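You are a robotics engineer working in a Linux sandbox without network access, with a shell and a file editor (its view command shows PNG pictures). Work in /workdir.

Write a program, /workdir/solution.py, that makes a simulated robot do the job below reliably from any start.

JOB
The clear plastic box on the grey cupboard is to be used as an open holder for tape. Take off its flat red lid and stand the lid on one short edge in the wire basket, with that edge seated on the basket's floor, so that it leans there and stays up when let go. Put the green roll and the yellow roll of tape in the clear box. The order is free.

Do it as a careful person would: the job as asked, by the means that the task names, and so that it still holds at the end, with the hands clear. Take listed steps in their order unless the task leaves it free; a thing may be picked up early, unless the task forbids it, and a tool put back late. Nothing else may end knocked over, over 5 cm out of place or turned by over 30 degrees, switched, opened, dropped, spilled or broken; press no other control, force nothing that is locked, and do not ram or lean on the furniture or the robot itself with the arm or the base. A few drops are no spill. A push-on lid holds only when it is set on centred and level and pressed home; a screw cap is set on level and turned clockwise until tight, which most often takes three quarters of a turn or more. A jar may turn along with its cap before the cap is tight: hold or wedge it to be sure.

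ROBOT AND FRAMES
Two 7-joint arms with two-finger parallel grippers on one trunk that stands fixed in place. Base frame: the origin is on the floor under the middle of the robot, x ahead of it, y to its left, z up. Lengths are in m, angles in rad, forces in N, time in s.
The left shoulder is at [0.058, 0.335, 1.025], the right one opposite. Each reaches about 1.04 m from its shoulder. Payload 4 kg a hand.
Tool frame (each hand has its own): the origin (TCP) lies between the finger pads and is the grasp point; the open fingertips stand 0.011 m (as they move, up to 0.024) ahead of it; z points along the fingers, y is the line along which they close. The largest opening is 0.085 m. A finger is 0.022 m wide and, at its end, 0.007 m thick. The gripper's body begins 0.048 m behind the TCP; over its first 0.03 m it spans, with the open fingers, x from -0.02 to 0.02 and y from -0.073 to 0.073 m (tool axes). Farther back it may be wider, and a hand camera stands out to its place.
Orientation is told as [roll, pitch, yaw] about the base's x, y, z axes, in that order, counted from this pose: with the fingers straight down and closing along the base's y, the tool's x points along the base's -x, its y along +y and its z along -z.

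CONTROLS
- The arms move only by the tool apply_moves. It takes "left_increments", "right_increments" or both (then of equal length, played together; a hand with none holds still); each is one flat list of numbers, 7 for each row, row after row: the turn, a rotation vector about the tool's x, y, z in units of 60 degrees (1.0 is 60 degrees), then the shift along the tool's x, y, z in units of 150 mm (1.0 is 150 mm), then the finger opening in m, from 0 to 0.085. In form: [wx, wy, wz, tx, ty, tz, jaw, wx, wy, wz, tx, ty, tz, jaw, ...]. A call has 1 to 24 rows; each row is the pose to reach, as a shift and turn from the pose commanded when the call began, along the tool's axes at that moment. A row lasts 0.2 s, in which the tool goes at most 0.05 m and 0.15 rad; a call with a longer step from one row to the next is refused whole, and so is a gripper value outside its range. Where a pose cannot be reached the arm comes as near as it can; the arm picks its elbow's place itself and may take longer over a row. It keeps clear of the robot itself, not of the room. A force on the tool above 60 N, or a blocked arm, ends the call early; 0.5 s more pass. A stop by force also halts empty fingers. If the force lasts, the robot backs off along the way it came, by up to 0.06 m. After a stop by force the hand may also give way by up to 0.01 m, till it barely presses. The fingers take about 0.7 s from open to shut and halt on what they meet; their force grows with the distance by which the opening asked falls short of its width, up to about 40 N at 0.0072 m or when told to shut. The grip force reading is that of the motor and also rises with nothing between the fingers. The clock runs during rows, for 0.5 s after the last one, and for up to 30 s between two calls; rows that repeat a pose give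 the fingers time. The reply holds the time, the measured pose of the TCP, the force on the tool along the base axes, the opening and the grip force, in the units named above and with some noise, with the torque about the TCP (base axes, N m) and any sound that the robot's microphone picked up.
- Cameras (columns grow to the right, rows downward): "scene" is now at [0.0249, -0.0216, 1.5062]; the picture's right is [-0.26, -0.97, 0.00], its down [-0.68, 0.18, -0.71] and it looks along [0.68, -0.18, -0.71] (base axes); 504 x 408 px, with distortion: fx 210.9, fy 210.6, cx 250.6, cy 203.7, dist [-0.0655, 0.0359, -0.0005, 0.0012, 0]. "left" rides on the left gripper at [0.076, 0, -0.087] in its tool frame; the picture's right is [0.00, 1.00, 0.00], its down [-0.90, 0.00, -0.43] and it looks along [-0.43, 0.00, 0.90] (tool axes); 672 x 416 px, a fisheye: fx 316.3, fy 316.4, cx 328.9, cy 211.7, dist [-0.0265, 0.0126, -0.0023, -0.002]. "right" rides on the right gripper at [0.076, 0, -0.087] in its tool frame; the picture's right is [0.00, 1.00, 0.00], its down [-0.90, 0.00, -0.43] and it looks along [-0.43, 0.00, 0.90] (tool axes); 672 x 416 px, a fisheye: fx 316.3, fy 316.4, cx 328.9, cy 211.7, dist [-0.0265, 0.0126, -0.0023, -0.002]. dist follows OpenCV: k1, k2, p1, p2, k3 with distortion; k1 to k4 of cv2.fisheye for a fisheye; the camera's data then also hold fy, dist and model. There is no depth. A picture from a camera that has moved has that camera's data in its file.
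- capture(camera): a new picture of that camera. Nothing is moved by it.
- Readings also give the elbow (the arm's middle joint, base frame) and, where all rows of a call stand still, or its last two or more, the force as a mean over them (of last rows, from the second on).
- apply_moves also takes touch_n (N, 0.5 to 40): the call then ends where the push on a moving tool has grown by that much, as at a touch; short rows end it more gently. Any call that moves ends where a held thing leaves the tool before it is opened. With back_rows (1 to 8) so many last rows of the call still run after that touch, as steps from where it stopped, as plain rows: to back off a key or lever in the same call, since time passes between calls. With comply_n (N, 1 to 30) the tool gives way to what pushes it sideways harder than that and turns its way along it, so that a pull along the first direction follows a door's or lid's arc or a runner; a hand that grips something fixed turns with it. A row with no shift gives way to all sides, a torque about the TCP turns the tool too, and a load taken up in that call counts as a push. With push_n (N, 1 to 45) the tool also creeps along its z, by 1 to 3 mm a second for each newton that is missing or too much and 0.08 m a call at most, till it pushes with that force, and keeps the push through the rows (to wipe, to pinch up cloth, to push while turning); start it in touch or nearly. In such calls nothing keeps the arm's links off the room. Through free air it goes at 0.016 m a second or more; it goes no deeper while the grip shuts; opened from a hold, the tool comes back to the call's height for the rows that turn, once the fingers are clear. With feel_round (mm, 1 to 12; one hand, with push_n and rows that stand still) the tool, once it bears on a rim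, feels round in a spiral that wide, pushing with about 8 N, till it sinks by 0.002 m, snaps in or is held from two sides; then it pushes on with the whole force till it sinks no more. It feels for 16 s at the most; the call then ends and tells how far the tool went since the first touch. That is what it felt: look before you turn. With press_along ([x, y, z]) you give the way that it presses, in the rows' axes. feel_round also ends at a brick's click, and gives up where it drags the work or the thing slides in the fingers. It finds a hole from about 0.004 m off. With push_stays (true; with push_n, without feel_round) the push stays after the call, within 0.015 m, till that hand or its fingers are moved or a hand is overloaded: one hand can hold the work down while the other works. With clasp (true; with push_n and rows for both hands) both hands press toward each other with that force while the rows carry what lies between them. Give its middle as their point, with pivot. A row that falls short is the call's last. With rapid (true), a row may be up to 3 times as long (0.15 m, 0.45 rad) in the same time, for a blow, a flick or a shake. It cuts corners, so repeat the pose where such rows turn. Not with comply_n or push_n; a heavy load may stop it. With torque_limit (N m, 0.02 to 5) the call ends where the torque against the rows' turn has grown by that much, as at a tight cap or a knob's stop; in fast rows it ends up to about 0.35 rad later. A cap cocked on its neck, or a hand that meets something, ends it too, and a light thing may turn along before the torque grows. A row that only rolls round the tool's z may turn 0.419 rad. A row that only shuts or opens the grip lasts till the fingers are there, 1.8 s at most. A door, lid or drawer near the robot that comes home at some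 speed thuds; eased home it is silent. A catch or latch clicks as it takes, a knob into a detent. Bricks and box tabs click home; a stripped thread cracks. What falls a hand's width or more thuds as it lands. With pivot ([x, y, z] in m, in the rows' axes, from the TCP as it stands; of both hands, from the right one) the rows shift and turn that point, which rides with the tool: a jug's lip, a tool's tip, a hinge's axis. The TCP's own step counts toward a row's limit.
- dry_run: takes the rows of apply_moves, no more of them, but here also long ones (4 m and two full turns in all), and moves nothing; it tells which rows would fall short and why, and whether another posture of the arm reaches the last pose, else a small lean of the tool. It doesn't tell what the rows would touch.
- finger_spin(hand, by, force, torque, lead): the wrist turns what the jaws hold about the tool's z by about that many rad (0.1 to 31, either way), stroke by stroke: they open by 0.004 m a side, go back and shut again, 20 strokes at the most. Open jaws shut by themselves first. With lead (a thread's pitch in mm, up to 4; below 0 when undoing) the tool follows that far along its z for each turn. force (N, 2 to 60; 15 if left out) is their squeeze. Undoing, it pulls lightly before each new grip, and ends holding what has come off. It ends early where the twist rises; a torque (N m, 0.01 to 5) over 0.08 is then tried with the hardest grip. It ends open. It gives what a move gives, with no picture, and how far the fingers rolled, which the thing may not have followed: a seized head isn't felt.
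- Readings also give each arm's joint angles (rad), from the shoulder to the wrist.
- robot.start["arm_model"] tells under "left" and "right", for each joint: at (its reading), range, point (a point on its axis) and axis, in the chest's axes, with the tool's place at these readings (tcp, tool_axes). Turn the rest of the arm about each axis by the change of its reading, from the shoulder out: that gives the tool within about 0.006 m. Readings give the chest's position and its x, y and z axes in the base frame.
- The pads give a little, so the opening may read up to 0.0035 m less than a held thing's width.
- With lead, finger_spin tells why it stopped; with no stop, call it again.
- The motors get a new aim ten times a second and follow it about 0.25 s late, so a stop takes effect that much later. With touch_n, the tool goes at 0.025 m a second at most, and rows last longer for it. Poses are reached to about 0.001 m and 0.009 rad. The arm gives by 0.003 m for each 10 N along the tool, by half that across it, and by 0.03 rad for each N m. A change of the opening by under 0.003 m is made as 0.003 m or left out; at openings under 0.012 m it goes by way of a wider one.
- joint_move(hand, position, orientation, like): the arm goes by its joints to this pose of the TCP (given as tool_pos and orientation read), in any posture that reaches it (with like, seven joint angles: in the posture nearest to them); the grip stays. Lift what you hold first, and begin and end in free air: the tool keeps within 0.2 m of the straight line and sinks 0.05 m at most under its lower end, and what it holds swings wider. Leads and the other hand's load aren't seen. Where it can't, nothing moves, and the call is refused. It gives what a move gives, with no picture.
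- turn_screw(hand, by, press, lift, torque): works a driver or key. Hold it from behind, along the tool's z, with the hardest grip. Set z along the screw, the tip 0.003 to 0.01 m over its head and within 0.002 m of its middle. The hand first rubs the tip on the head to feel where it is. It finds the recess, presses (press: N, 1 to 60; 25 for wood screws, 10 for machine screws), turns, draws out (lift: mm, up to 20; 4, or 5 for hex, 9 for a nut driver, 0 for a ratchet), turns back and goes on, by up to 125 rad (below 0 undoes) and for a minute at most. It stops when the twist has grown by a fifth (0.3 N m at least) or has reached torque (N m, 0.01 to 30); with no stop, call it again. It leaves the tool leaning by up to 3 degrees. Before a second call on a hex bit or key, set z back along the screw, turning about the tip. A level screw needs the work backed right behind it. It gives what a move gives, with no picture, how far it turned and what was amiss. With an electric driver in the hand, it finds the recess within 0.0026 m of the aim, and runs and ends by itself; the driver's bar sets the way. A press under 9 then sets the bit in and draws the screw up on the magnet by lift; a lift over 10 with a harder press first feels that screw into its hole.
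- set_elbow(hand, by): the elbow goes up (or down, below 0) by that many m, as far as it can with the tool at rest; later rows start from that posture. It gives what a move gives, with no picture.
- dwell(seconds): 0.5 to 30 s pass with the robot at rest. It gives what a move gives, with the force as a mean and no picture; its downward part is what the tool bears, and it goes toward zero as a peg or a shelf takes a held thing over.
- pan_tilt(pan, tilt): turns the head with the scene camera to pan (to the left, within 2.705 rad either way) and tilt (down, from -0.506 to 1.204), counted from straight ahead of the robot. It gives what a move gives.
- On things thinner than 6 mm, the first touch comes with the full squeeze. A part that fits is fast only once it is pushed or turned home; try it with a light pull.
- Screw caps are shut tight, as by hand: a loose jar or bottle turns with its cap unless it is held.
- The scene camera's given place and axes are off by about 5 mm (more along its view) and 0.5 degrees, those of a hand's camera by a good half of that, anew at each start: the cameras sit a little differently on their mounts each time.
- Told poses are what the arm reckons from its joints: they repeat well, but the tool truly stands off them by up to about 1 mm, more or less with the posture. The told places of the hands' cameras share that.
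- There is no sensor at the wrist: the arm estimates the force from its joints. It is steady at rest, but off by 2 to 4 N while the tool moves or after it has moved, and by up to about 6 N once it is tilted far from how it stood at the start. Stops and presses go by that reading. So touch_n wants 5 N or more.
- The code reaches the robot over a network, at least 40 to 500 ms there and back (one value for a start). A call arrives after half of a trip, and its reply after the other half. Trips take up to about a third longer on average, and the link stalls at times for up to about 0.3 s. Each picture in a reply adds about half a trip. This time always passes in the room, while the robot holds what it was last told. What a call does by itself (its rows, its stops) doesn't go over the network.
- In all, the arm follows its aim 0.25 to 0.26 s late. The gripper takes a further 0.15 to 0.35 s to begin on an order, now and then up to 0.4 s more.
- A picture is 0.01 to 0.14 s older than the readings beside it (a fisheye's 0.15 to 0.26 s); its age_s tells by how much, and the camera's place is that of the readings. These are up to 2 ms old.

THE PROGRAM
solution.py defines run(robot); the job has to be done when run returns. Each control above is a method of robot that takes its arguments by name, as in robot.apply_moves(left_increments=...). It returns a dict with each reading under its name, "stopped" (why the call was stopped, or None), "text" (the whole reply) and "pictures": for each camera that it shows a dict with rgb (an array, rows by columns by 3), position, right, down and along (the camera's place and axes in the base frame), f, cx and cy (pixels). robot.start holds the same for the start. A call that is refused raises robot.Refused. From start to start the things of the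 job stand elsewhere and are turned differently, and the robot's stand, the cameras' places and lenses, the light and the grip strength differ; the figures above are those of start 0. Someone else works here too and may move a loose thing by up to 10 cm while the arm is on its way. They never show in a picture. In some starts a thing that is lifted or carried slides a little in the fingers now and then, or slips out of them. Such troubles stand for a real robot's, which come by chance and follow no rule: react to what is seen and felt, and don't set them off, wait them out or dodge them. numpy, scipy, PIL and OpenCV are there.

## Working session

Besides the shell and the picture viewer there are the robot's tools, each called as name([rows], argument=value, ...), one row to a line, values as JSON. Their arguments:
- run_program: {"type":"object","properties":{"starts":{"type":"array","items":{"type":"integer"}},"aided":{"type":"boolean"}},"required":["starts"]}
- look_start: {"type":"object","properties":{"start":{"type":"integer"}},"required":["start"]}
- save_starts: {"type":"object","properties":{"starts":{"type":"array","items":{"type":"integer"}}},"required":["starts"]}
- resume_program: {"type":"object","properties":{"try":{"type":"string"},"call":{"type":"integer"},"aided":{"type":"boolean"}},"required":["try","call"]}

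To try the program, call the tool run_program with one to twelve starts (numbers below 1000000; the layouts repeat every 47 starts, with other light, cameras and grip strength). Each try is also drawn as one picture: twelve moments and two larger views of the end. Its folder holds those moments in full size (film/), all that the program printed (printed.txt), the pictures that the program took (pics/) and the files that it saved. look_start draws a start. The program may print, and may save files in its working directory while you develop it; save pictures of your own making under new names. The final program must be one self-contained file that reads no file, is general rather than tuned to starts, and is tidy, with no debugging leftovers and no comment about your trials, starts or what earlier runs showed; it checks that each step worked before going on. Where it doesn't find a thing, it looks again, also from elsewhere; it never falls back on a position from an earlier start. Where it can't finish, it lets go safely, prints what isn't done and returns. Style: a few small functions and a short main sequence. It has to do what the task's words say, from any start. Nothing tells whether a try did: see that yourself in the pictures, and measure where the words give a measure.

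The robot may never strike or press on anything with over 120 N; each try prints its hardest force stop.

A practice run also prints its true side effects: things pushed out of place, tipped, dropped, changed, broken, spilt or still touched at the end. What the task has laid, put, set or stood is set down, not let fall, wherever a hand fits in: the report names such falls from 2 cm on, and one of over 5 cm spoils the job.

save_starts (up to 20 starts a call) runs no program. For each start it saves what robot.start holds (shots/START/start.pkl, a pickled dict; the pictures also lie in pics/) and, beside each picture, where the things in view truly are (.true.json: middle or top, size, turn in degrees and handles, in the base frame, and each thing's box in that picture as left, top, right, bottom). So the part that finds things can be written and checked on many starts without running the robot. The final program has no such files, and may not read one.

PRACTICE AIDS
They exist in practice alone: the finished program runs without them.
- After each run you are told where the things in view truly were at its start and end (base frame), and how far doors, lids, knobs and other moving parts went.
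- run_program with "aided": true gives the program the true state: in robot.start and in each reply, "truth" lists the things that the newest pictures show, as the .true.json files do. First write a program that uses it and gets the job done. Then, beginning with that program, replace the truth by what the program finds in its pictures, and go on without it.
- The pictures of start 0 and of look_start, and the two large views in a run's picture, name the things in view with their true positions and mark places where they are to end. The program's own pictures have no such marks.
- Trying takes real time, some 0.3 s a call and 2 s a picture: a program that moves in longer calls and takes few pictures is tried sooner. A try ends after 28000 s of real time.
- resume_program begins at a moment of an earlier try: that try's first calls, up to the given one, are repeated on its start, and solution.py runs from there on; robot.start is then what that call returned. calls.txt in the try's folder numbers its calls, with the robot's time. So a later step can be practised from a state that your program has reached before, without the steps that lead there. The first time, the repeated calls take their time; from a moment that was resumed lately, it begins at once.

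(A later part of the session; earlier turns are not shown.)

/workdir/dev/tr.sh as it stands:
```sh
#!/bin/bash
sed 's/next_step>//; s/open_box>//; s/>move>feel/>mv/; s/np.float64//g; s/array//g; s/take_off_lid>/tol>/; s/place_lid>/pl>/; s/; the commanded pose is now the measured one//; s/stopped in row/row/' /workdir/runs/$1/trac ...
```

run_program(starts=[0,1,3,4,5,6,7,8,20,30], aided=true)

```text
start 0: the program ran to its end; ended at 149 s after 81 calls; force stops 0; side effects: none; picture: runs/040_start0/film.png
truly, at the start (base frame, m): store box middle [0.849, -0.03, 0.83], turned 45.0 degrees; lid middle [0.849, -0.03, 0.859], turned 45.0 degrees; wire basket middle [1.012, 0.067, 0.83], turned 124.0 degrees; insulating tape middle [0.673, 0.058, 0.809], turned -8.0 degrees; insulating tape middle [0.707, -0.272, 0.809], turned -174.0 degrees
truly, at the end (base frame, m): store box middle [0.828, -0.05, 0.83], turned 45.0 degrees; lid middle [0.678, 0.001, 0.821], turned 5.0 degrees; wire basket middle [1.012, 0.067, 0.83], turned 124.0 degrees; insulating tape middle [0.673, 0.058, 0.809], turned -8.0 degrees; insulating tape middle [0.707, -0.272, 0.809], turned -174.0 degrees; buffed ring middle [0.837, 0.14, 0.801], turned 155.0 degrees; buffed ring middle [0.869, 0.155, 0.801], turned 55.0 degrees; buffed ring middle [0.884, 0.189, 0.801], turned -45.0 degrees; cleaner timer dial middle [1.0, 0.257, 0.862], turned to 0.0 degrees (shut 0.0, open 150.0); cleaner lid middle [1.094, 0.221, 0.926], turned to -0.0 degrees (shut 0.0, open 105.0); ultrasonic cleaner middle [1.088, 0.227, 0.861], turned -135.0 degrees; cleaner start key middle [1.058, 0.3, 0.856], slid to -0.0 (shut 0.0, open 0.002)
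truly, parts that move: cleaner timer dial turns from 0 (shut) to 150 (open) degrees: 0 at the start, 0 to 0 on the way, 0 at the end; cleaner lid turns from 0 (shut) to 105 (open) degrees: -0 at the start, -0 to -0 on the way, -0 at the end; cleaner start key slides from 0 (shut) to 2 (open) mm: -0 at the start, -0 to -0 on the way, -0 at the end; right low cupboard door turns from 0 (shut) to 108 (open) degrees: 0 at the start, 0 to 0 on the way, 0 at the end
Trouble: the right hand did not get there: stopped in row 3 (right hand): the arm was blocked; the commanded pose is now the measured one
Trouble: the lid has fallen
Trouble: the lid has fallen
Not done: the lid is not standing in the basket; the green roll is not in the box; the yellow roll is not in the box

start 1: the program ran to its end; ended at 237 s after 118 calls; force stops 0; side effects: none; picture: runs/040_start1/film.png
truly, at the start (base frame, m): store box middle [0.623, 0.523, 0.83], turned 90.0 degrees; lid middle [0.623, 0.523, 0.859], turned 90.0 degrees; wire basket middle [0.757, 0.665, 0.83], turned -176.0 degrees; insulating tape middle [0.438, 0.591, 0.809], turned -157.0 degrees; insulating tape middle [0.583, 0.378, 0.809], turned -53.0 degrees; buffed ring middle [0.496, 0.635, 0.801], turned -160.0 degrees; buffed ring middle [0.507, 0.668, 0.801], turned 100.0 degrees; buffed ring middle [0.495, 0.703, 0.801], turned 0.0 degrees; cleaner timer dial middle [0.53, 0.833, 0.862], turned to 0.0 degrees (shut 0.0, open 150.0)
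truly, at the end (base frame, m): store box middle [0.631, 0.502, 0.83], turned 68.0 degrees; lid middle [0.544, 0.525, 0.849], turned 58.0 degrees; wire basket middle [0.757, 0.665, 0.83], turned -176.0 degrees; insulating tape middle [0.438, 0.591, 0.809], turned -157.0 degrees; insulating tape middle [0.444, 0.352, 0.809], turned -63.0 degrees; buffed ring middle [0.496, 0.635, 0.801], turned -160.0 degrees; buffed ring middle [0.507, 0.668, 0.801], turned 100.0 degrees; buffed ring middle [0.495, 0.703, 0.801], turned 0.0 degrees; cleaner timer dial middle [0.53, 0.833, 0.862], turned to 0.0 degrees (shut 0.0, open 150.0); cleaner lid middle [0.621, 0.873, 0.926], turned to -0.0 degrees (shut 0.0, open 105.0); cleaner start key middle [0.54, 0.905, 0.856], slid to -0.0 (shut 0.0, open 0.002); ultrasonic cleaner middle [0.613, 0.873, 0.861], turned -90.0 degrees
truly, parts that move: cleaner timer dial turns from 0 (shut) to 150 (open) degrees: 0 at the start, 0 to 0 on the way, 0 at the end; cleaner lid turns from 0 (shut) to 105 (open) degrees: -0 at the start, -0 to -0 on the way, -0 at the end; cleaner start key slides from 0 (shut) to 2 (open) mm: -0 at the start, -0 to -0 on the way, -0 at the end; right low cupboard door turns from 0 (shut) to 108 (open) degrees: 0 at the start, 0 to 0 on the way, 0 at the end
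Trouble: the lid is not between the fingers
Trouble: the lid has fallen
Trouble: the lid has fallen
Not done: the lid is not standing in the basket; the green roll is not in the box; the yellow roll is not in the box

start 3: the program ran to its end; ended at 170 s after 92 calls; force stops 0; side effects: none; picture: runs/040_start3/film.png
truly, at the start (base frame, m): store box middle [0.826, -0.099, 0.83], turned 40.0 degrees; lid middle [0.826, -0.099, 0.859], turned 40.0 degrees; wire basket middle [1.002, -0.139, 0.83], turned -143.0 degrees; insulating tape middle [0.76, 0.023, 0.809], turned 29.0 degrees; insulating tape middle [0.514, -0.224, 0.809], turned 8.0 degrees
truly, at the end (base frame, m): store box middle [0.804, -0.119, 0.83], turned 41.0 degrees; lid middle [1.009, -0.095, 0.847], turned -105.0 degrees; wire basket middle [1.003, -0.14, 0.83], turned -142.0 degrees; insulating tape middle [0.76, 0.023, 0.809], turned 29.0 degrees; insulating tape middle [0.514, -0.224, 0.809], turned 8.0 degrees; ultrasonic cleaner plug middle [1.151, -0.095, 0.98], turned -140.0 degrees; buffed ring middle [0.829, 0.071, 0.801], turned 150.0 degrees; cleaner lid middle [1.091, 0.129, 0.926], turned to -0.0 degrees (shut 0.0, open 105.0); ultrasonic cleaner cord middle [1.136, -0.042, 0.836]; cleaner timer dial middle [1.001, 0.173, 0.862], turned to 0.0 degrees (shut 0.0, open 150.0); ultrasonic cleaner middle [1.085, 0.136, 0.861], turned -140.0 degrees
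truly, parts that move: cleaner timer dial turns from 0 (shut) to 150 (open) degrees: 0 at the start, 0 to 0 on the way, 0 at the end; cleaner lid turns from 0 (shut) to 105 (open) degrees: -0 at the start, -0 to -0 on the way, -0 at the end; cleaner start key slides from 0 (shut) to 2 (open) mm: -0 at the start, -0 to -0 on the way, -0 at the end; right low cupboard door turns from 0 (shut) to 108 (open) degrees: 0 at the start, 0 to 0 on the way, 0 at the end
Trouble: the left hand did not get there: out of reach
Trouble: the right hand did not get there: out of reach
Trouble: the right hand did not get there: out of reach
Not done: the lid is not standing in the basket; the green roll is not in the box; the yellow roll is not in the box

start 4: the program ran to its end; ended at 1165 s after 577 calls; force stops 0; side effects: none; picture: runs/040_start4/film.png
truly, at the start (base frame, m): store box middle [0.835, 0.049, 0.83], turned 48.0 degrees; lid middle [0.835, 0.049, 0.859], turned 48.0 degrees; wire basket middle [0.91, 0.183, 0.83], turned -132.0 degrees; insulating tape middle [0.756, 0.138, 0.809], turned 37.0 degrees; insulating tape middle [0.624, 0.089, 0.809], turned -94.0 degrees
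truly, at the end (base frame, m): store box middle [0.807, 0.023, 0.83], turned 44.0 degrees; lid middle [0.933, 0.188, 0.9], turned 120.0 degrees; wire basket middle [0.909, 0.175, 0.83], turned -131.0 degrees; insulating tape middle [0.831, 0.05, 0.813], turned 25.0 degrees; insulating tape middle [0.778, -0.001, 0.813], turned 166.0 degrees; buffed ring middle [0.815, 0.218, 0.801], turned 158.0 degrees; buffed ring middle [0.846, 0.235, 0.801], turned 58.0 degrees; buffed ring middle [0.859, 0.269, 0.801], turned -42.0 degrees; cleaner timer dial middle [0.972, 0.342, 0.862], turned to 0.0 degrees (shut 0.0, open 150.0); cleaner lid middle [1.067, 0.311, 0.926], turned to -0.0 degrees (shut 0.0, open 105.0); ultrasonic cleaner middle [1.061, 0.317, 0.861], turned -132.0 degrees; cleaner start key middle [1.028, 0.389, 0.856], slid to -0.0 (shut 0.0, open 0.002)
truly, parts that move: cleaner timer dial turns from 0 (shut) to 150 (open) degrees: 0 at the start, 0 to 0 on the way, 0 at the end; cleaner lid turns from 0 (shut) to 105 (open) degrees: -0 at the start, -0 to -0 on the way, -0 at the end; cleaner start key slides from 0 (shut) to 2 (open) mm: -0 at the start, -0 to -0 on the way, -0 at the end; right low cupboard door turns from 0 (shut) to 108 (open) degrees: 0 at the start, 0 to 0 on the way, 0 at the end
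The job is done.

start 5: the program ran to its end; ended at 514 s after 213 calls; force stops 0; side effects: none; picture: runs/040_start5/film.png
truly, at the start (base frame, m): store box middle [0.818, -0.073, 0.83], turned 41.0 degrees; lid middle [0.818, -0.073, 0.859], turned 41.0 degrees; wire basket middle [0.97, -0.127, 0.83], turned -23.0 degrees; insulating tape middle [0.736, 0.06, 0.809], turned 87.0 degrees; insulating tape middle [0.592, -0.267, 0.809], turned 35.0 degrees
truly, at the end (base frame, m): store box middle [0.794, -0.091, 0.83], turned 39.0 degrees; lid middle [0.939, -0.126, 0.9], turned -104.0 degrees; wire basket middle [0.969, -0.128, 0.83], turned -23.0 degrees; insulating tape middle [0.819, -0.066, 0.813], turned 169.0 degrees; insulating tape middle [0.767, -0.108, 0.813], turned -154.0 degrees; buffed ring middle [0.82, 0.097, 0.801], turned 151.0 degrees; buffed ring middle [0.853, 0.109, 0.801], turned 51.0 degrees; buffed ring middle [0.871, 0.142, 0.801], turned -49.0 degrees; cleaner timer dial middle [0.993, 0.2, 0.862], turned to 0.0 degrees (shut 0.0, open 150.0); cleaner lid middle [1.083, 0.156, 0.926], turned to -0.0 degrees (shut 0.0, open 105.0); ultrasonic cleaner middle [1.077, 0.162, 0.861], turned -139.0 degrees; cleaner start key middle [1.054, 0.238, 0.856], slid to -0.0 (shut 0.0, open 0.002)
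truly, parts that move: cleaner timer dial turns from 0 (shut) to 150 (open) degrees: 0 at the start, 0 to 0 on the way, 0 at the end; cleaner lid turns from 0 (shut) to 105 (open) degrees: -0 at the start, -0 to -0 on the way, -0 at the end; cleaner start key slides from 0 (shut) to 2 (open) mm: -0 at the start, -0 to -0 on the way, -0 at the end; top drawer slides from 0 (shut) to 315 (open) mm: 0 at the start, 0 to 0 on the way, 0 at the end; second drawer slides from 0 (shut) to 315 (open) mm: 0 at the start, 0 to 0 on the way, 0 at the end; right low cupboard door turns from 0 (shut) to 108 (open) degrees: 0 at the start, 0 to 0 on the way, 0 at the end
Trouble: the fingers missed the green roll
The job is done.

start 6: the program ran to its end; ended at 383 s after 188 calls; force stops 0; side effects: none; picture: runs/040_start6/film.png
truly, at the start (base frame, m): store box middle [0.741, 0.055, 0.83], turned 50.0 degrees; lid middle [0.741, 0.055, 0.859], turned 50.0 degrees; wire basket middle [0.857, 0.014, 0.83], turned -133.0 degrees; insulating tape middle [0.688, -0.067, 0.809], turned 47.0 degrees; insulating tape middle [0.519, -0.05, 0.809], turned -113.0 degrees
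truly, at the end (base frame, m): store box middle [0.741, 0.055, 0.83], turned 50.0 degrees; lid middle [0.831, 0.001, 0.9], turned -55.0 degrees; wire basket middle [0.857, 0.015, 0.83], turned -133.0 degrees; insulating tape middle [0.763, 0.08, 0.813], turned 22.0 degrees; insulating tape middle [0.718, 0.026, 0.813], turned -148.0 degrees; buffed ring middle [0.716, 0.223, 0.801], turned 160.0 degrees; buffed ring middle [0.746, 0.241, 0.801], turned 60.0 degrees; buffed ring middle [0.759, 0.275, 0.801], turned -40.0 degrees; cleaner timer dial middle [0.87, 0.352, 0.862], turned to 0.0 degrees (shut 0.0, open 150.0); cleaner lid middle [0.966, 0.324, 0.926], turned to -0.0 degrees (shut 0.0, open 105.0); ultrasonic cleaner middle [0.959, 0.329, 0.861], turned -130.0 degrees; cleaner start key middle [0.924, 0.4, 0.856], slid to -0.0 (shut 0.0, open 0.002)
truly, parts that move: cleaner timer dial turns from 0 (shut) to 150 (open) degrees: 0 at the start, 0 to 0 on the way, 0 at the end; cleaner lid turns from 0 (shut) to 105 (open) degrees: -0 at the start, -0 to -0 on the way, -0 at the end; cleaner start key slides from 0 (shut) to 2 (open) mm: -0 at the start, -0 to -0 on the way, -0 at the end; top drawer slides from 0 (shut) to 315 (open) mm: 0 at the start, 0 to 0 on the way, 0 at the end; right low cupboard door turns from 0 (shut) to 108 (open) degrees: 0 at the start, 0 to 0 on the way, 0 at the end
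The job is done.

start 7: the program ran to its end; ended at 369 s after 192 calls; force stops 0; side effects: none; picture: runs/040_start7/film.png
truly, at the start (base frame, m): store box middle [0.8, -0.098, 0.83], turned 39.0 degrees; lid middle [0.8, -0.098, 0.859], turned 39.0 degrees; wire basket middle [0.922, -0.018, 0.83], turned 129.0 degrees; insulating tape middle [0.644, -0.02, 0.809], turned -10.0 degrees; insulating tape middle [0.537, -0.09, 0.809], turned -110.0 degrees
truly, at the end (base frame, m): store box middle [0.8, -0.098, 0.83], turned 39.0 degrees; lid middle [0.897, -0.003, 0.9], turned -130.0 degrees; wire basket middle [0.922, -0.018, 0.83], turned 129.0 degrees; insulating tape middle [0.826, -0.076, 0.813], turned -56.0 degrees; insulating tape middle [0.772, -0.118, 0.813], turned 14.0 degrees; buffed ring middle [0.806, 0.071, 0.801], turned 149.0 degrees; buffed ring middle [0.839, 0.083, 0.801], turned 49.0 degrees; buffed ring middle [0.858, 0.115, 0.801], turned -51.0 degrees; cleaner timer dial middle [0.98, 0.171, 0.862], turned to 0.0 degrees (shut 0.0, open 150.0); cleaner lid middle [1.069, 0.125, 0.926], turned to -0.0 degrees (shut 0.0, open 105.0); ultrasonic cleaner middle [1.064, 0.132, 0.861], turned -141.0 degrees; cleaner start key middle [1.043, 0.208, 0.856], slid to -0.0 (shut 0.0, open 0.002)
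truly, parts that move: cleaner timer dial turns from 0 (shut) to 150 (open) degrees: 0 at the start, 0 to 0 on the way, 0 at the end; cleaner lid turns from 0 (shut) to 105 (open) degrees: -0 at the start, -0 to -0 on the way, -0 at the end; cleaner start key slides from 0 (shut) to 2 (open) mm: -0 at the start, -0 to -0 on the way, -0 at the end; right low cupboard door turns from 0 (shut) to 108 (open) degrees: 0 at the start, 0 to 0 on the way, 0 at the end; top drawer slides from 0 (shut) to 315 (open) mm: 0 at the start, 0 to 0 on the way, 0 at the end
Trouble: the right hand did not get there: stopped in row 18 (right hand): the force on the tool changed by as much as was asked; the commanded pose now lies on the row's line, as far along as the tool got
The job is done.

start 8: the program ran to its end; ended at 506 s after 267 calls; force stops 0; side effects: none; picture: runs/040_start8/film.png
truly, at the start (base frame, m): store box middle [0.838, 0.06, 0.83], turned 50.0 degrees; lid middle [0.838, 0.06, 0.859], turned 50.0 degrees; wire basket middle [0.973, 0.013, 0.83], turned 5.0 degrees; insulating tape middle [0.746, 0.166, 0.809], turned 110.0 degrees; insulating tape middle [0.813, -0.119, 0.809], turned 161.0 degrees
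truly, at the end (base frame, m): store box middle [0.812, 0.033, 0.83], turned 49.0 degrees; lid middle [0.931, -0.006, 0.9], turned -86.0 degrees; wire basket middle [0.959, -0.006, 0.83], turned -16.0 degrees; insulating tape middle [0.839, 0.059, 0.813], turned 97.0 degrees; insulating tape middle [0.79, 0.009, 0.813], turned 96.0 degrees; buffed ring middle [0.812, 0.228, 0.801], turned 160.0 degrees; buffed ring middle [0.842, 0.246, 0.801], turned 60.0 degrees; buffed ring middle [0.855, 0.281, 0.801], turned -40.0 degrees; cleaner timer dial middle [0.965, 0.359, 0.862], turned to 0.0 degrees (shut 0.0, open 150.0); cleaner lid middle [1.061, 0.331, 0.926], turned to -0.0 degrees (shut 0.0, open 105.0); ultrasonic cleaner middle [1.054, 0.336, 0.861], turned -130.0 degrees; cleaner start key middle [1.019, 0.407, 0.856], slid to -0.0 (shut 0.0, open 0.002)
truly, parts that move: cleaner timer dial turns from 0 (shut) to 150 (open) degrees: 0 at the start, 0 to 0 on the way, 0 at the end; cleaner lid turns from 0 (shut) to 105 (open) degrees: -0 at the start, -0 to -0 on the way, -0 at the end; cleaner start key slides from 0 (shut) to 2 (open) mm: -0 at the start, -0 to -0 on the way, -0 at the end; top drawer slides from 0 (shut) to 315 (open) mm: 0 at the start, 0 to 0 on the way, 0 at the end; right low cupboard door turns from 0 (shut) to 108 (open) degrees: 0 at the start, 0 to 0 on the way, 0 at the end
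The job is done.

start 20: the program ran to its end; ended at 221 s after 122 calls; force stops 1, the hardest at 138 N; side effects: none; picture: runs/040_start20/film.png
truly, at the start (base frame, m): store box middle [0.825, -0.137, 0.83], turned 38.0 degrees; lid middle [0.825, -0.137, 0.859], turned 38.0 degrees; wire basket middle [0.754, -0.003, 0.83], turned -44.0 degrees; insulating tape middle [0.673, -0.067, 0.809], turned -31.0 degrees; insulating tape middle [0.593, -0.113, 0.809], turned -123.0 degrees
truly, at the end (base frame, m): store box middle [0.826, -0.135, 0.83], turned 39.0 degrees; lid middle [0.688, -0.034, 0.845], turned 1.0 degrees; wire basket middle [0.753, -0.002, 0.83], turned -44.0 degrees; insulating tape middle [0.673, -0.067, 0.809], turned -31.0 degrees; insulating tape middle [0.593, -0.113, 0.809], turned -123.0 degrees; cleaner timer dial middle [1.01, 0.129, 0.862], turned to 0.0 degrees (shut 0.0, open 150.0); cleaner lid middle [1.098, 0.082, 0.926], turned to -0.0 degrees (shut 0.0, open 105.0); ultrasonic cleaner plug middle [1.15, -0.145, 0.98], turned -142.0 degrees; ultrasonic cleaner middle [1.093, 0.089, 0.861], turned -142.0 degrees; ultrasonic cleaner cord middle [1.137, -0.091, 0.836]
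truly, parts that move: cleaner timer dial turns from 0 (shut) to 150 (open) degrees: 0 at the start, 0 to 0 on the way, 0 at the end; cleaner lid turns from 0 (shut) to 105 (open) degrees: -0 at the start, -0 to -0 on the way, -0 at the end; cleaner start key slides from 0 (shut) to 2 (open) mm: -0 at the start, -0 to -0 on the way, -0 at the end; right low cupboard door turns from 0 (shut) to 108 (open) degrees: 0 at the start, 0 to 0 on the way, 0 at the end
Trouble: the right hand did not get there: stopped in row 5 (right hand): the force on the tool passed its limit at 138 N (the readings are from after the stop); the commanded pose is now the measured one
Trouble: not found: basket
Trouble: not found: basket
Not done: the lid is not standing in the basket; the green roll is not in the box; the yellow roll is not in the box

start 30: the program ran to its end; ended at 150 s after 81 calls; force stops 0; side effects: none; picture: runs/040_start30/film.png
truly, at the start (base frame, m): store box middle [0.831, -0.104, 0.83], turned 40.0 degrees; lid middle [0.831, -0.104, 0.859], turned 40.0 degrees; wire basket middle [0.926, 0.017, 0.83], turned -140.0 degrees; insulating tape middle [0.65, -0.04, 0.809], turned -151.0 degrees; insulating tape middle [0.59, -0.174, 0.809], turned 155.0 degrees
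truly, at the end (base frame, m): store box middle [0.809, -0.123, 0.83], turned 40.0 degrees; lid middle [0.934, 0.042, 0.868], turned -123.0 degrees; wire basket middle [0.925, 0.016, 0.83], turned -141.0 degrees; insulating tape middle [0.65, -0.04, 0.809], turned -151.0 degrees; insulating tape middle [0.59, -0.174, 0.809], turned 155.0 degrees; cleaner timer dial middle [1.01, 0.166, 0.862], turned to 0.0 degrees (shut 0.0, open 150.0); ultrasonic cleaner plug middle [1.157, -0.105, 0.98], turned -140.0 degrees
truly, parts that move: cleaner lid turns from 0 (shut) to 105 (open) degrees: -0 at the start, -0 to -0 on the way, -0 at the end; cleaner timer dial turns from 0 (shut) to 150 (open) degrees: 0 at the start, 0 to 0 on the way, 0 at the end; cleaner start key slides from 0 (shut) to 2 (open) mm: -0 at the start, -0 to -0 on the way, -0 at the end; right low cupboard door turns from 0 (shut) to 108 (open) degrees: 0 at the start, 0 to 0 on the way, 0 at the end
Trouble: the left hand did not get there: out of reach
Trouble: the right hand did not get there: out of reach
Trouble: the right hand did not get there: out of reach
Not done: the lid is not standing in the basket; the green roll is not in the box; the yellow roll is not in the box
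```

```bash
cd /workdir && python dev/sum.py 040
```

```text
040_start0 PEEL(0,T,-5N,0.017) g9/10 STOP@47:place_lid>hand_over>move:the arm was blocked; the com !!the right hand did not get there: stopped in row 3 (right hand): the arm was blo !!the lid has fallen !!the lid has fallen
040_start1 y/l shove box left PEEL(0,T,-15N,0.018) STOP@85:open_box>take_off_lid>peel_off:the held thing left the tool !!the lid is not between the fingers !!the lid has fallen !!the lid has fallen
040_start3 PEEL(0,T,-14N,0.018) PEEL(-0.002,T,-11N,0.018) STOP@40:open_box>take_off_lid>peel_off:the held thing left the tool PEEL(-0.003,T,-1N,0.0) PEEL(-0.002,T,-5N,0.017) g4/4 REFUSED@72 REFUSED@73 !!the left hand did not get there: out of reach !!the right hand did not get there: out of reach !!the right hand did not get there: out of reach
040_start4 PEEL(0,T,-2N,0.018) g3/3 g6/2 g4/0 g2/0 s[38,-13,19,-121,9,-10] o[44,-11,20,-120,19,-5] g6/5 g2/1 s[37,-13,19,-121,9,-11] o[42,-12,20,-119,19,-6] g8/9 g1/1 s[38,-13,19,-121,9,-10] o[44,-12,20,-120,18,-6] g13/14 g2/0 s[38,-11,19,-121,9,-10] o[36,-13,19,-121,10,-9] g/l g/l g/l g/l g/l g/l g/l g/l g/l y/l REFUSED@543
040_start5 y/r PEEL(0,T,-1N,0.018) g6/7 g2/2 g2/2 g0/0 s[38,-14,18,-121,9,-11] o[38,-15,18,-121,9,-11] g/r !!the fingers missed the green roll g/r y/r
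040_start6 g/r PEEL(0,T,-0N,0.018) g3/2 g2/1 g0/0 s[37,-15,20,-121,9,-11] o[38,-13,19,-121,10,-10] g/r y/l
040_start7 PEEL(0,T,-3N,0.018) g5/7 g3/0 g3/1 g3/1 g2/0 s[38,-15,20,-121,9,-11] o[39,-16,21,-121,10,-11] g/r y/r STOP@149:move_roll>pick_roll>move:the force on the tool change !!the right hand did not get there: stopped in row 18 (right hand): the force on t y/r
040_start8 REFUSED@1 missing {'basket'} missing {'basket'} y/r missing {'basket'} missing {'basket'} shove basket right PEEL(0,T,-1N,0.017) g9/12 g4/2 g5/4 s[42,-7,18,-122,9,-7] o[41,-6,18,-122,9,-7] g/l y/r y/l
040_start20 PEEL(0,T,-5N,0.017) g20/23 STOP@49:place_lid>hand_over>move:the force on the tool passed !!the right hand did not get there: stopped in row 5 (right hand): the force on th STOP@56:let_go:the arm was blocked; the com missing {'basket'} missing {'basket'} missing {'basket'} !!not found: basket missing {'basket'} missing {'basket'} missing {'basket'} !!not found: basket
040_start30 PEEL(0,T,0N,0.018) g3/4 !!the left hand did not get there: out of reach REFUSED@68 REFUSED@69 !!the right hand did not get there: out of reach REFUSED@75 REFUSED@76 !!the right hand did not get there: out of reach
```

```bash
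cd /workdir && for x in "0 26 48" "20 30 50"; do set -- $x; echo == $1; dev/tr.sh 040_start$1 135 | sed -n "/^$2 /,/^$3 /p" | grep -v "picture\|tape\|fit f\|every row"; done
```

```text
== 0
26 t53.4 tol>peel_off>travel>swing left p[0.7659,0.0219,1.0889] F[-0.4,0.0,-0.1] w0.03 g0.0
27 t55.0 tol>peel_off>travel>mv left p[0.7667,0.0221,0.8751] F[-0.1,-1.2,0.0] w0.03 g0.0
28 t57.2 tol>peel_off>mv left p[0.787,0.0023,0.8646] F[0.7,-0.2,1.4] w0.03 g0.0
29 t58.8 tol>peel_off>grip left p[0.787,0.0021,0.8664] F[0.7,-0.8,3.8] w0.0181 g39.5
30 t61.6 tol>peel_off>feel left p[0.7853,0.0034,0.8913] F[4.2,-3.2,-1.4] w0.0172 g39.7 X{'heard': 'pop'}
     = store box [0.848, -0.026, 0.831] y46.0 t1 [0.8, 0.862]
     = lid [0.848, -0.027, 0.877] y46.0 t9 [0.86, 0.893]
# PEEL 0 0.028 True -5.2 0.017
31 t63.0 tol>peel_off>mv left p[0.7847,0.0041,0.9135] F[-0.5,-1.7,-1.1] w0.0172 g39.9
     = store box [0.85, -0.029, 0.831] y45.0 t0 [0.8, 0.861]
     = lid [0.848, -0.027, 0.898] y46.0 t10 [0.881, 0.916]
32 t65.0 tol>feel right p[0.7906,-0.0864,0.8251] F[-1.3,-2.7,-0.3] w0.0776 g39.5
     = store box [0.829, -0.051, 0.834] y45.0 t0 [0.803, 0.864]
33 t66.0 tol>feel right p[0.7901,-0.0861,0.8222] F[-1.4,-2.6,0.1] w0.0776 g39.6
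     = store box [0.828, -0.05, 0.831] y45.0 t0 [0.8, 0.861]
34 t67.4 tol>grip right p[0.7906,-0.0863,0.8222] F[-0.6,-2.2,-0.2] w0.0853 g0.0
35 t70.0 tol>mv right p[0.7531,-0.125,0.9] F[-3.6,-2.9,-0.4] w0.0853 g0.1
# handover [-0.12  0.16  0.15] [ 0.6839 -0.1796  0.7071] [-0.6839  0.1796  0.7071] [0.0847]
36 t71.5 pl>hand_over>travel>rise>mv right p[0.7525,-0.1254,1.0488] F[-2.3,-3.5,0.8] w0.0853 g0.1
37 t75.4 pl>hand_over>travel>swing right p[0.6814,-0.1165,1.0833] F[-0.3,-1.1,2.8] w0.0853 g0.1
38 t76.2 pl>hand_over>travel>mv right p[0.6815,-0.1163,1.0835] F[-0.2,-1.0,2.7] w0.0853 g0.1
39 t77.0 pl>hand_over>carry>mv left p[0.7839,0.0042,0.9127] F[0.1,-2.7,-1.1] w0.0172 g39.6
41 t79.8 pl>hand_over>carry>mv left p[0.6531,0.0644,0.9306] F[1.5,-0.5,-0.3] w0.0172 g40.2
     = lid [0.661, -0.007, 0.936] y-15.0 t46 [0.865, 1.008]
# gauge [-5.3 -1.8 -7.2  9.9  0.2  0.1]
46 t84.0 pl>hand_over>grip right p[0.6816,-0.1163,1.0837] F[-2.2,-0.2,4.0] w0.0452 g0.1
47 t85.4 pl>hand_over>mv right p[0.6935,-0.1166,0.9799] F[-0.2,-1.9,1.6] w0.0452 g0.0 STOP row 3 (right hand): the arm was blocked X{'t
# TROUBLE the right hand did not get there: row 3 (right hand): the arm was blocked
48 t89.0 let_go>feel left p[0.6521,0.0643,0.8698] F[-0.2,-0.3,2.7] w0.0172 g40.2 STOP row 14 (left hand): the force on the tool changed
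== 20
30 t72.8 tol>peel_off>mv left p[0.7655,-0.1003,0.9042] F[-1.3,2.4,0.1] w0.0304 g0.0
31 t74.2 tol>peel_off>grip left p[0.7659,-0.1006,0.9051] F[-2.4,2.0,1.4] w0.0184 g41.8
32 t77.0 tol>peel_off>feel left p[0.7646,-0.0979,0.9311] F[1.0,-3.6,-3.9] w0.0168 g41.5 X{'heard': 'pop'}
     = store box [0.824, -0.133, 0.873] y39.0 t1 [0.842, 0.904]
     = lid [0.825, -0.134, 0.914] y39.0 t12 [0.895, 0.933]
# PEEL 0 0.028 True -5.3 0.017
33 t78.6 tol>peel_off>mv left p[0.7656,-0.0979,0.9465] F[3.0,-3.5,-7.3] w0.0168 g41.9
     = store box [0.823, -0.13, 0.877] y39.0 t1 [0.845, 0.909]
     = lid [0.826, -0.133, 0.923] y39.0 t19 [0.899, 0.948]
34 t80.9 tol>feel right p[0.7839,-0.1679,0.8246] F[1.4,0.5,4.1] w0.0772 g40.6
     = store box [0.825, -0.135, 0.841] y39.0 t7 [0.799, 0.883]
     = lid [0.823, -0.135, 0.926] y38.0 t24 [0.898, 0.954]
35 t81.9 tol>feel right p[0.784,-0.1678,0.8232] F[1.4,0.5,6.2] w0.0772 g41.1
     = store box [0.825, -0.135, 0.839] y39.0 t7 [0.797, 0.881]
36 t83.3 tol>grip right p[0.7839,-0.168,0.8218] F[1.5,0.6,4.0] w0.0852 g0.1
     = store box [0.826, -0.135, 0.83] y39.0 t0 [0.8, 0.861]
37 t86.1 tol>mv right p[0.7425,-0.2014,0.9001] F[2.5,0.0,3.5] w0.0852 g0.1
# handover [-0.04  0.16  0.15] [-0.9895 -0.1444  0.    ] [0. 0. 1.] [0.0617]
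38 t87.6 pl>hand_over>travel>rise>mv right p[0.7428,-0.2015,1.0493] F[1.1,-0.4,4.5] w0.0852 g0.1
39 t92.4 pl>hand_over>travel>swing right p[0.6371,-0.1466,1.1046] F[4.1,-0.5,2.8] w0.0852 g0.0
40 t93.2 pl>hand_over>travel>mv right p[0.6371,-0.1465,1.1047] F[4.2,-0.6,2.6] w0.0852 g0.0
41 t94.1 pl>hand_over>carry>mv left p[0.7637,-0.0978,0.9527] F[-1.9,0.7,-1.7] w0.0168 g42.1
43 t96.5 pl>hand_over>carry>mv left p[0.6593,0.0268,0.9489] F[0.3,3.6,0.1] w0.0168 g41.5
     = lid [0.692, -0.035, 0.922] y7.0 t24 [0.895, 0.95]
# gauge [  1.1   4.  -19.7 -23.4   0.1  -1.3]
48 t100.9 pl>hand_over>grip right p[0.6371,-0.1464,1.1047] F[4.2,-0.6,2.6] w0.0451 g0.1
49 t102.6 pl>hand_over>mv right p[0.633,-0.1401,0.93] F[1.7,-0.3,4.1] w0.0451 g0.1 STOP row 5 (right hand): the force on the tool passe
# TROUBLE the right hand did not get there: row 5 (right hand): the force on the tool passed its limit at 138 N (the readings are from 
50 t106.5 let_go>feel left p[0.6592,0.0264,0.8812] F[-0.6,0.3,0.9] w0.0168 g41.5 STOP row 15 (left hand): the force on the tool changed
```

```bash
cd /workdir && for x in "3 66 76" "30 54 70"; do set -- $x; echo == $1; Q=1 dev/tr.sh 040_start$1 200 | sed -n "/^$2 /,/^$3 /p" | grep -v "picture\|tape\|fit f\|every row" | sed 's/ F\[[^]]*\]//'; done
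```

```text
== 3
66 t126.3 pl>hand_over>grip left p[0.646,0.1153,0.9586] w0.0848 g0.1 q[-0.2,1.0,-0.1,1.5,-1.4,1.3,0.9]
67 t127.8 pl>hand_over>rest>rise>mv left p[0.6458,0.1155,1.095] w0.0848 g0.0 q[-0.2,0.7,-0.1,1.5,-1.4,1.4,0.6]
68 t132.7 pl>hand_over>rest>swing left p[0.5694,0.4453,1.1475] w0.0848 g0.0 q[-0.2,0.3,0.0,1.3,-0.0,1.3,0.0]
69 t133.8 pl>sight_basket>carry>mv right p[0.6458,-0.06,0.9791] w0.0163 g35.5 q[-0.2,1.1,-0.3,1.4,1.7,-1.4,0.9]
     = lid [0.691, -0.005, 0.983] y11.0 t3 [0.972, 0.994]
71 t139.2 pl>sight_basket>carry>mv right p[0.9323,-0.1143,1.046] w0.0163 g35.2 q[0.4,1.5,-1.2,0.5,-0.4,-1.3,1.7]
     = lid [0.976, -0.148, 1.002] y-71.0 t81 [0.909, 1.094]
72 joint_move pl>sight_basket>look_at>travel>swing REFUSED it found no way there; nothing moved
73 joint_move pl>sight_basket>look_at>travel>swing REFUSED it found no way there; nothing moved
74 t142.6 pl>sight_basket>look_at>travel>swing>mv left p[0.6849,0.1391,1.109] w0.0848 g0.1 q[0.6,0.4,0.1,1.6,0.8,0.6,-1.2] X{'left hand out of reach, approached as far as the arm can'
# TROUBLE the left hand did not get there: out of reach
75 t144.2 let_go>feel left p[0.6851,0.138,1.1093] w0.0848 g0.1 q[0.6,0.4,0.1,1.6,0.8,0.6,-1.2]
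76 t145.3 let_go>grip left p[0.6851,0.1381,1.1092] w0.0848 g0.0 q[0.6,0.4,0.1,1.6,0.8,0.6,-1.2]
== 30
54 t105.8 pl>hand_over>rest>swing left p[0.5694,0.4438,1.1479] w0.085 g0.1 q[-0.2,0.2,0.0,1.3,-0.0,1.3,0.0]
55 t107.0 pl>sight_basket>carry>mv right p[0.5811,-0.0999,0.9793] w0.0166 g35.9 q[-0.4,1.1,-0.3,1.6,1.8,-1.4,1.1]
     = lid [0.635, -0.06, 0.981] y-5.0 t3 [0.969, 0.993]
57 t111.7 pl>sight_basket>carry>mv right p[0.8521,0.0365,1.0391] w0.0166 g35.6 q[0.6,1.6,-1.4,0.4,0.0,-1.5,1.6]
     = lid [0.897, 0.007, 0.999] y-68.0 t81 [0.907, 1.091]
58 t118.4 pl>sight_basket>look_at>travel>swing left p[0.7293,-0.0561,1.0719] w0.085 g0.1 q[0.8,1.0,-0.2,1.1,1.7,1.3,-2.0]
59 t119.3 pl>sight_basket>look_at>travel>mv left p[0.7294,-0.0558,1.0721] w0.085 g0.0 q[0.8,1.0,-0.2,1.1,1.7,1.3,-2.0] X{'left hand out of reach, approached as far as the arm can': 'ro
# TROUBLE the left hand did not get there: out of reach
60 t120.2 let_go>feel left p[0.7294,-0.0558,1.072] w0.085 g0.1 q[0.8,1.0,-0.2,1.1,1.7,1.3,-2.0]
61 t121.4 let_go>grip left p[0.7294,-0.0558,1.072] w0.085 g0.1 q[0.8,1.0,-0.2,1.1,1.7,1.3,-2.0]
62 t125.3 let_go>feel right p[0.8516,0.0369,0.9592] w0.0166 g35.9 q[0.7,1.7,-1.3,0.3,0.0,-1.4,1.5]
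     = lid [0.897, 0.007, 0.919] y-68.0 t81 [0.827, 1.011]
63 t127.3 let_go>feel right p[0.8523,0.0356,0.9409] w0.0166 g35.6 q[0.7,1.8,-1.3,0.2,0.0,-1.4,1.4] STOP row 6 (right hand): the force on the tool changed by as much as was asked; the 
     = lid [0.898, 0.006, 0.902] y-67.0 t81 [0.809, 0.994]
64 t128.8 let_go>grip right p[0.8521,0.036,0.9408] w0.0313 g0.1 q[0.7,1.8,-1.3,0.2,0.0,-1.4,1.5]
     = lid [0.903, 0.011, 0.899] y-89.0 t76 [0.81, 0.987]
65 t132.1 let_go>feel right p[0.7982,0.0622,0.9311] w0.0313 g0.0 q[0.7,1.7,-1.3,0.5,0.0,-1.6,1.5]
     = lid [0.934, 0.042, 0.868] y-123.0 t21 [0.824, 0.911]
66 t136.3 let_go>feel right p[0.7988,0.0622,1.1303] w0.0313 g0.0 q[0.6,1.6,-2.0,0.6,0.5,-1.6,1.9]
67 t138.0 let_go>grip right p[0.7987,0.0624,1.1305] w0.0853 g0.2 q[0.6,1.6,-2.0,0.6,0.5,-1.6,1.9]
68 joint_move survey>look_at>travel>swing REFUSED it found no way there; nothing moved
69 joint_move survey>look_at>travel>swing REFUSED it found no way there; nothing moved
70 t140.3 survey>look_at>travel>swing>mv right p[0.7091,-0.0222,1.1067] w0.085 g0.1 q[0.4,1.8,-2.3,1.6,0.5,-1.9,2.5] X{'right hand out of reach, approached as far as the arm can': 'ro
```

```bash
cd /workdir && grep "^47 " runs/040_start0/trace.txt | cut -c1-500; dev/tr.sh 040_start4 140 | sed -n '/sight_basket/,/roll plan/p' | grep "stand_lid>\(feel\|grip\)\|INBASKET\|basket \[\|fit sight\|= lid\|gauge" | sed 's/pl>stand_lid>//; s/ g[0-9.]* / /' | head -48;  dev/tr.sh 040_start4 200 | grep "roll plan\|box_is_there [0-9]\|SCENE\|store box" | sed -n '/roll plan/,$p' | head -12;  dev/tr.sh 040_start4 200 | grep "store box" | tail -2; echo;  dev/tr.sh 040_start8 200 | grep "SCENE\|fit spot_all\|roll plan\|box_is_there [0-9]" | head -8
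```

```text
47 t85.4 next_step>open_box>place_lid>hand_over>move>feel right p[0.6935,-0.1166,0.9799] F[-0.2,-1.9,1.6] w0.0452 g0.0 q[-0.2,1.2,-0.2,0.9,1.9,-1.6,-1.8] STOP stopped in row 3 (right hand): the arm was blocked; the commanded pose is now the measured one X{'the right forearm leant on something, up to 74 N': '', 'stops so far': 1, 'stopped in row 3 (right hand)': 'the arm was blocked; the commanded pose is now the measured one'}
     = lid [0.93, 0.196, 1.0] y123.0 t81 [0.907, 1.093]
# gauge [-2.3 -2.7 -0.2 -0.1 -0.1  0.3]
# fit sight_basket 2.325 (([0.9086, 0.1821, 0.8   ]), (48.0), ([0., 0., 1.]))
82 t172.0 feel left p[0.8998,0.1973,1.0113] F[1.5,0.6,-2.4] w0.0163 g32.1
     = lid [0.934, 0.195, 0.956] y121.0 t81 [0.863, 1.048]
83 t175.8 feel left p[0.9028,0.1949,0.9685] F[1.7,1.2,-2.8] w0.0163 g31.3
     = lid [0.938, 0.194, 0.913] y125.0 t81 [0.82, 1.005]
84 t180.2 feel left p[0.9007,0.1929,0.9564] F[0.7,1.9,-2.6] w0.0163 g31.7
     = lid [0.936, 0.195, 0.901] y128.0 t81 [0.808, 0.993]
# gauge [ 2.1 -0.1 -0.6 -0.2 -0.2  0.1]
# INBASKET felt [  38.9  -13.7   17.1 -121.1    9.3  -10.2]
# INBASKET seen [  38.   -13.    19.1 -120.9    9.1  -10.3]
89 t185.3 grip left p[0.9008,0.1932,0.9553] F[0.7,0.6,-3.2] w0.0211 g0.0
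     = lid [0.935, 0.194, 0.9] y122.0 t80 [0.809, 0.992]
90 t186.9 grip left p[0.9008,0.1932,0.9555] F[0.7,0.6,-3.3] w0.0283 g0.0
     = lid [0.934, 0.193, 0.9] y115.0 t78 [0.809, 0.991]
91 t188.4 grip left p[0.9008,0.1931,0.9555] F[0.7,0.6,-3.3] w0.0384 g0.0
     = lid [0.932, 0.19, 0.899] y108.0 t76 [0.809, 0.99]
92 t190.2 grip left p[0.9008,0.1931,0.9555] F[0.7,0.6,-3.3] w0.0504 g0.0
     = lid [0.931, 0.188, 0.899] y101.0 t73 [0.81, 0.987]
93 t191.6 grip left p[0.9008,0.1931,0.9554] F[0.7,0.5,-3.3] w0.0604 g0.0
     = lid [0.93, 0.185, 0.898] y96.0 t71 [0.81, 0.986]
# INBASKET open [  43.6  -11.1   19.8 -120.    19.    -5.4]
98 t196.7 grip left p[0.9007,0.1931,0.9554] F[0.7,0.5,-3.2] w0.0404 g0.1
     = lid [0.931, 0.19, 0.899] y102.0 t75 [0.81, 0.988]
99 t198.3 grip left p[0.9007,0.1931,0.9553] F[0.7,0.6,-3.3] w0.0252 g0.1
     = lid [0.933, 0.194, 0.9] y107.0 t79 [0.81, 0.989]
100 t200.1 grip left p[0.9007,0.1932,0.9554] F[0.7,0.8,-3.1] w0.0163 g32.0
     = lid [0.933, 0.196, 0.9] y111.0 t81 [0.81, 0.989]
101 t203.6 feel left p[0.9002,0.1978,1.015] F[0.1,1.1,-2.5] w0.0163 g31.2
     = lid [0.933, 0.196, 0.959] y103.0 t81 [0.87, 1.049]
     = lid [0.93, 0.196, 1.0] y106.0 t81 [0.91, 1.09]
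# gauge [-2.1 -5.1 -0.5  0.1 -0.1 -4.6]
# fit sight_basket 2.28 (([0.9079, 0.1814, 0.8   ]), (48.5), ([0., 0., 1.]))
113 t229.9 feel left p[0.906,0.1943,1.0134] F[0.6,0.9,-2.3] w0.0163 g31.6
     = lid [0.934, 0.194, 0.955] y123.0 t81 [0.862, 1.048]
114 t233.7 feel left p[0.9093,0.1917,0.9704] F[0.6,1.1,-1.5] w0.0163 g31.6
     = lid [0.937, 0.193, 0.912] y124.0 t81 [0.82, 1.005]
115 t237.8 feel left p[0.9077,0.1905,0.9587] F[-0.3,0.6,0.0] w0.0163 g31.4
     = lid [0.935, 0.194, 0.901] y129.0 t81 [0.808, 0.993]
     = wire basket [0.91, 0.181, 0.83] y-131.0 t0 [0.8, 0.86]
# gauge [ 1.6 -0.3 -0.1 -0.1 -0.4  0.3]
# INBASKET felt [  38.   -13.1   17.4 -120.9    9.   -10.4]
# INBASKET seen [  36.9  -13.1   19.  -120.8    8.6  -10.7]
120 t242.9 grip left p[0.9075,0.1907,0.9568] F[0.5,0.8,-1.8] w0.0211 g0.0
     = lid [0.934, 0.193, 0.9] y123.0 t80 [0.809, 0.992]
121 t244.5 grip left p[0.9075,0.1907,0.957] F[0.5,0.7,-1.8] w0.0283 g0.0
     = lid [0.933, 0.192, 0.9] y117.0 t78 [0.809, 0.991]
# roll plan green left 0.019 -0.914 -0.926 [-0.2079 -0.1361  0.9686  0.036  -0.      0.0117]
# fit box_is_there 0.478 (([0.817 , 0.0295, 0.8   ]), (48.6), ([0., 0., 1.]))
# fit box_is_there 0.679 (([0.8137, 0.0258, 0.8   ]), (47.6), ([0., 0., 1.]))
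# SCENE yellow[-111, 184, 0]y-34z1.00 basket[143, 30, 0]y-0z1.00 box[-40, 4, 0]y-1z1.00 lid[176, 23, 100]y-111z0.18 green[14, 117, 0]y57z1.00 missing 
# roll plan green left 0.019 -0.914 -0.926 [-0.2079 -0.1361  0.9686  0.036  -0.      0.0117]
# fit box_is_there 0.471 (([0.817 , 0.0295, 0.8   ]), (48.6), ([0., 0., 1.]))
# fit box_is_there 0.678 (([0.8137, 0.0244, 0.8   ]), (47.6), ([0., 0., 1.]))
# SCENE yellow[-111, 184, 0]y-33z1.00 basket[143, 30, 0]y-0z1.00 box[-40, 4, 0]y-1z1.00 lid[176, 23, 101]y-111z0.18 green[15, 117, 0]y129z1.00 missing 
# roll plan green left 0.019 -0.914 -0.926 [-0.2079 -0.1361  0.9686  0.036  -0.      0.0117]
# fit box_is_there 0.476 (([0.817 , 0.0295, 0.8   ]), (48.6), ([0., 0., 1.]))
# fit box_is_there 0.678 (([0.8137, 0.0258, 0.8   ]), (47.6), ([0., 0., 1.]))
# SCENE yellow[-112, 183, 0]y-33z1.00 basket[143, 30, 0]y-0z1.00 box[-40, 4, 0]y-1z1.00 lid[176, 22, 100]y-106z0.17 green[15, 116, 0]y119z1.00 missing 
     = store box [0.815, 0.027, 0.83] y48.0 t0 [0.8, 0.861]
     = store box [0.808, 0.024, 0.83] y44.0 t0 [0.8, 0.861]

# fit spot_all 1.128 (([0.9747, 0.0105, 0.8   ]), (6.0), ([0., 0., 1.]))
# SCENE green[13, 138, 0]y119z1.00 yellow[-158, -87, 0]y-44z1.00 lid[-11, 1, 68]y-1z1.00 box[-11, 1, 0]y-1z1.00 missing {'basket'}
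# fit spot_all 0.776 (([1.0008, 0.0061, 0.8   ]), (59.0), ([0., 0., 1.]))
# SCENE green[13, 138, 0]y119z1.00 yellow[-158, -87, 0]y-44z1.00 lid[-11, 1, 68]y-1z1.00 box[-11, 1, 0]y-1z1.00 missing {'basket'}
# fit spot_all 1.944 (([0.9749, 0.011 , 0.8   ]), (5.5), ([0., 0., 1.]))
# SCENE green[13, 138, 0]y119z1.00 yellow[-158, -87, 0]y-44z1.00 lid[-11, 1, 68]y-1z1.00 box[-11, 1, 0]y-1z1.00 basket[37, -134, 0]y-45z1.00 missing 
# roll plan yellow right 0.019 -0.961 -0.961 [ 0.   -0.    1.   -0.29 -0.14  0.  ]
# fit spot_all 1.082 (([0.9756, 0.0105, 0.8   ]), (7.0), ([0., 0., 1.]))
```

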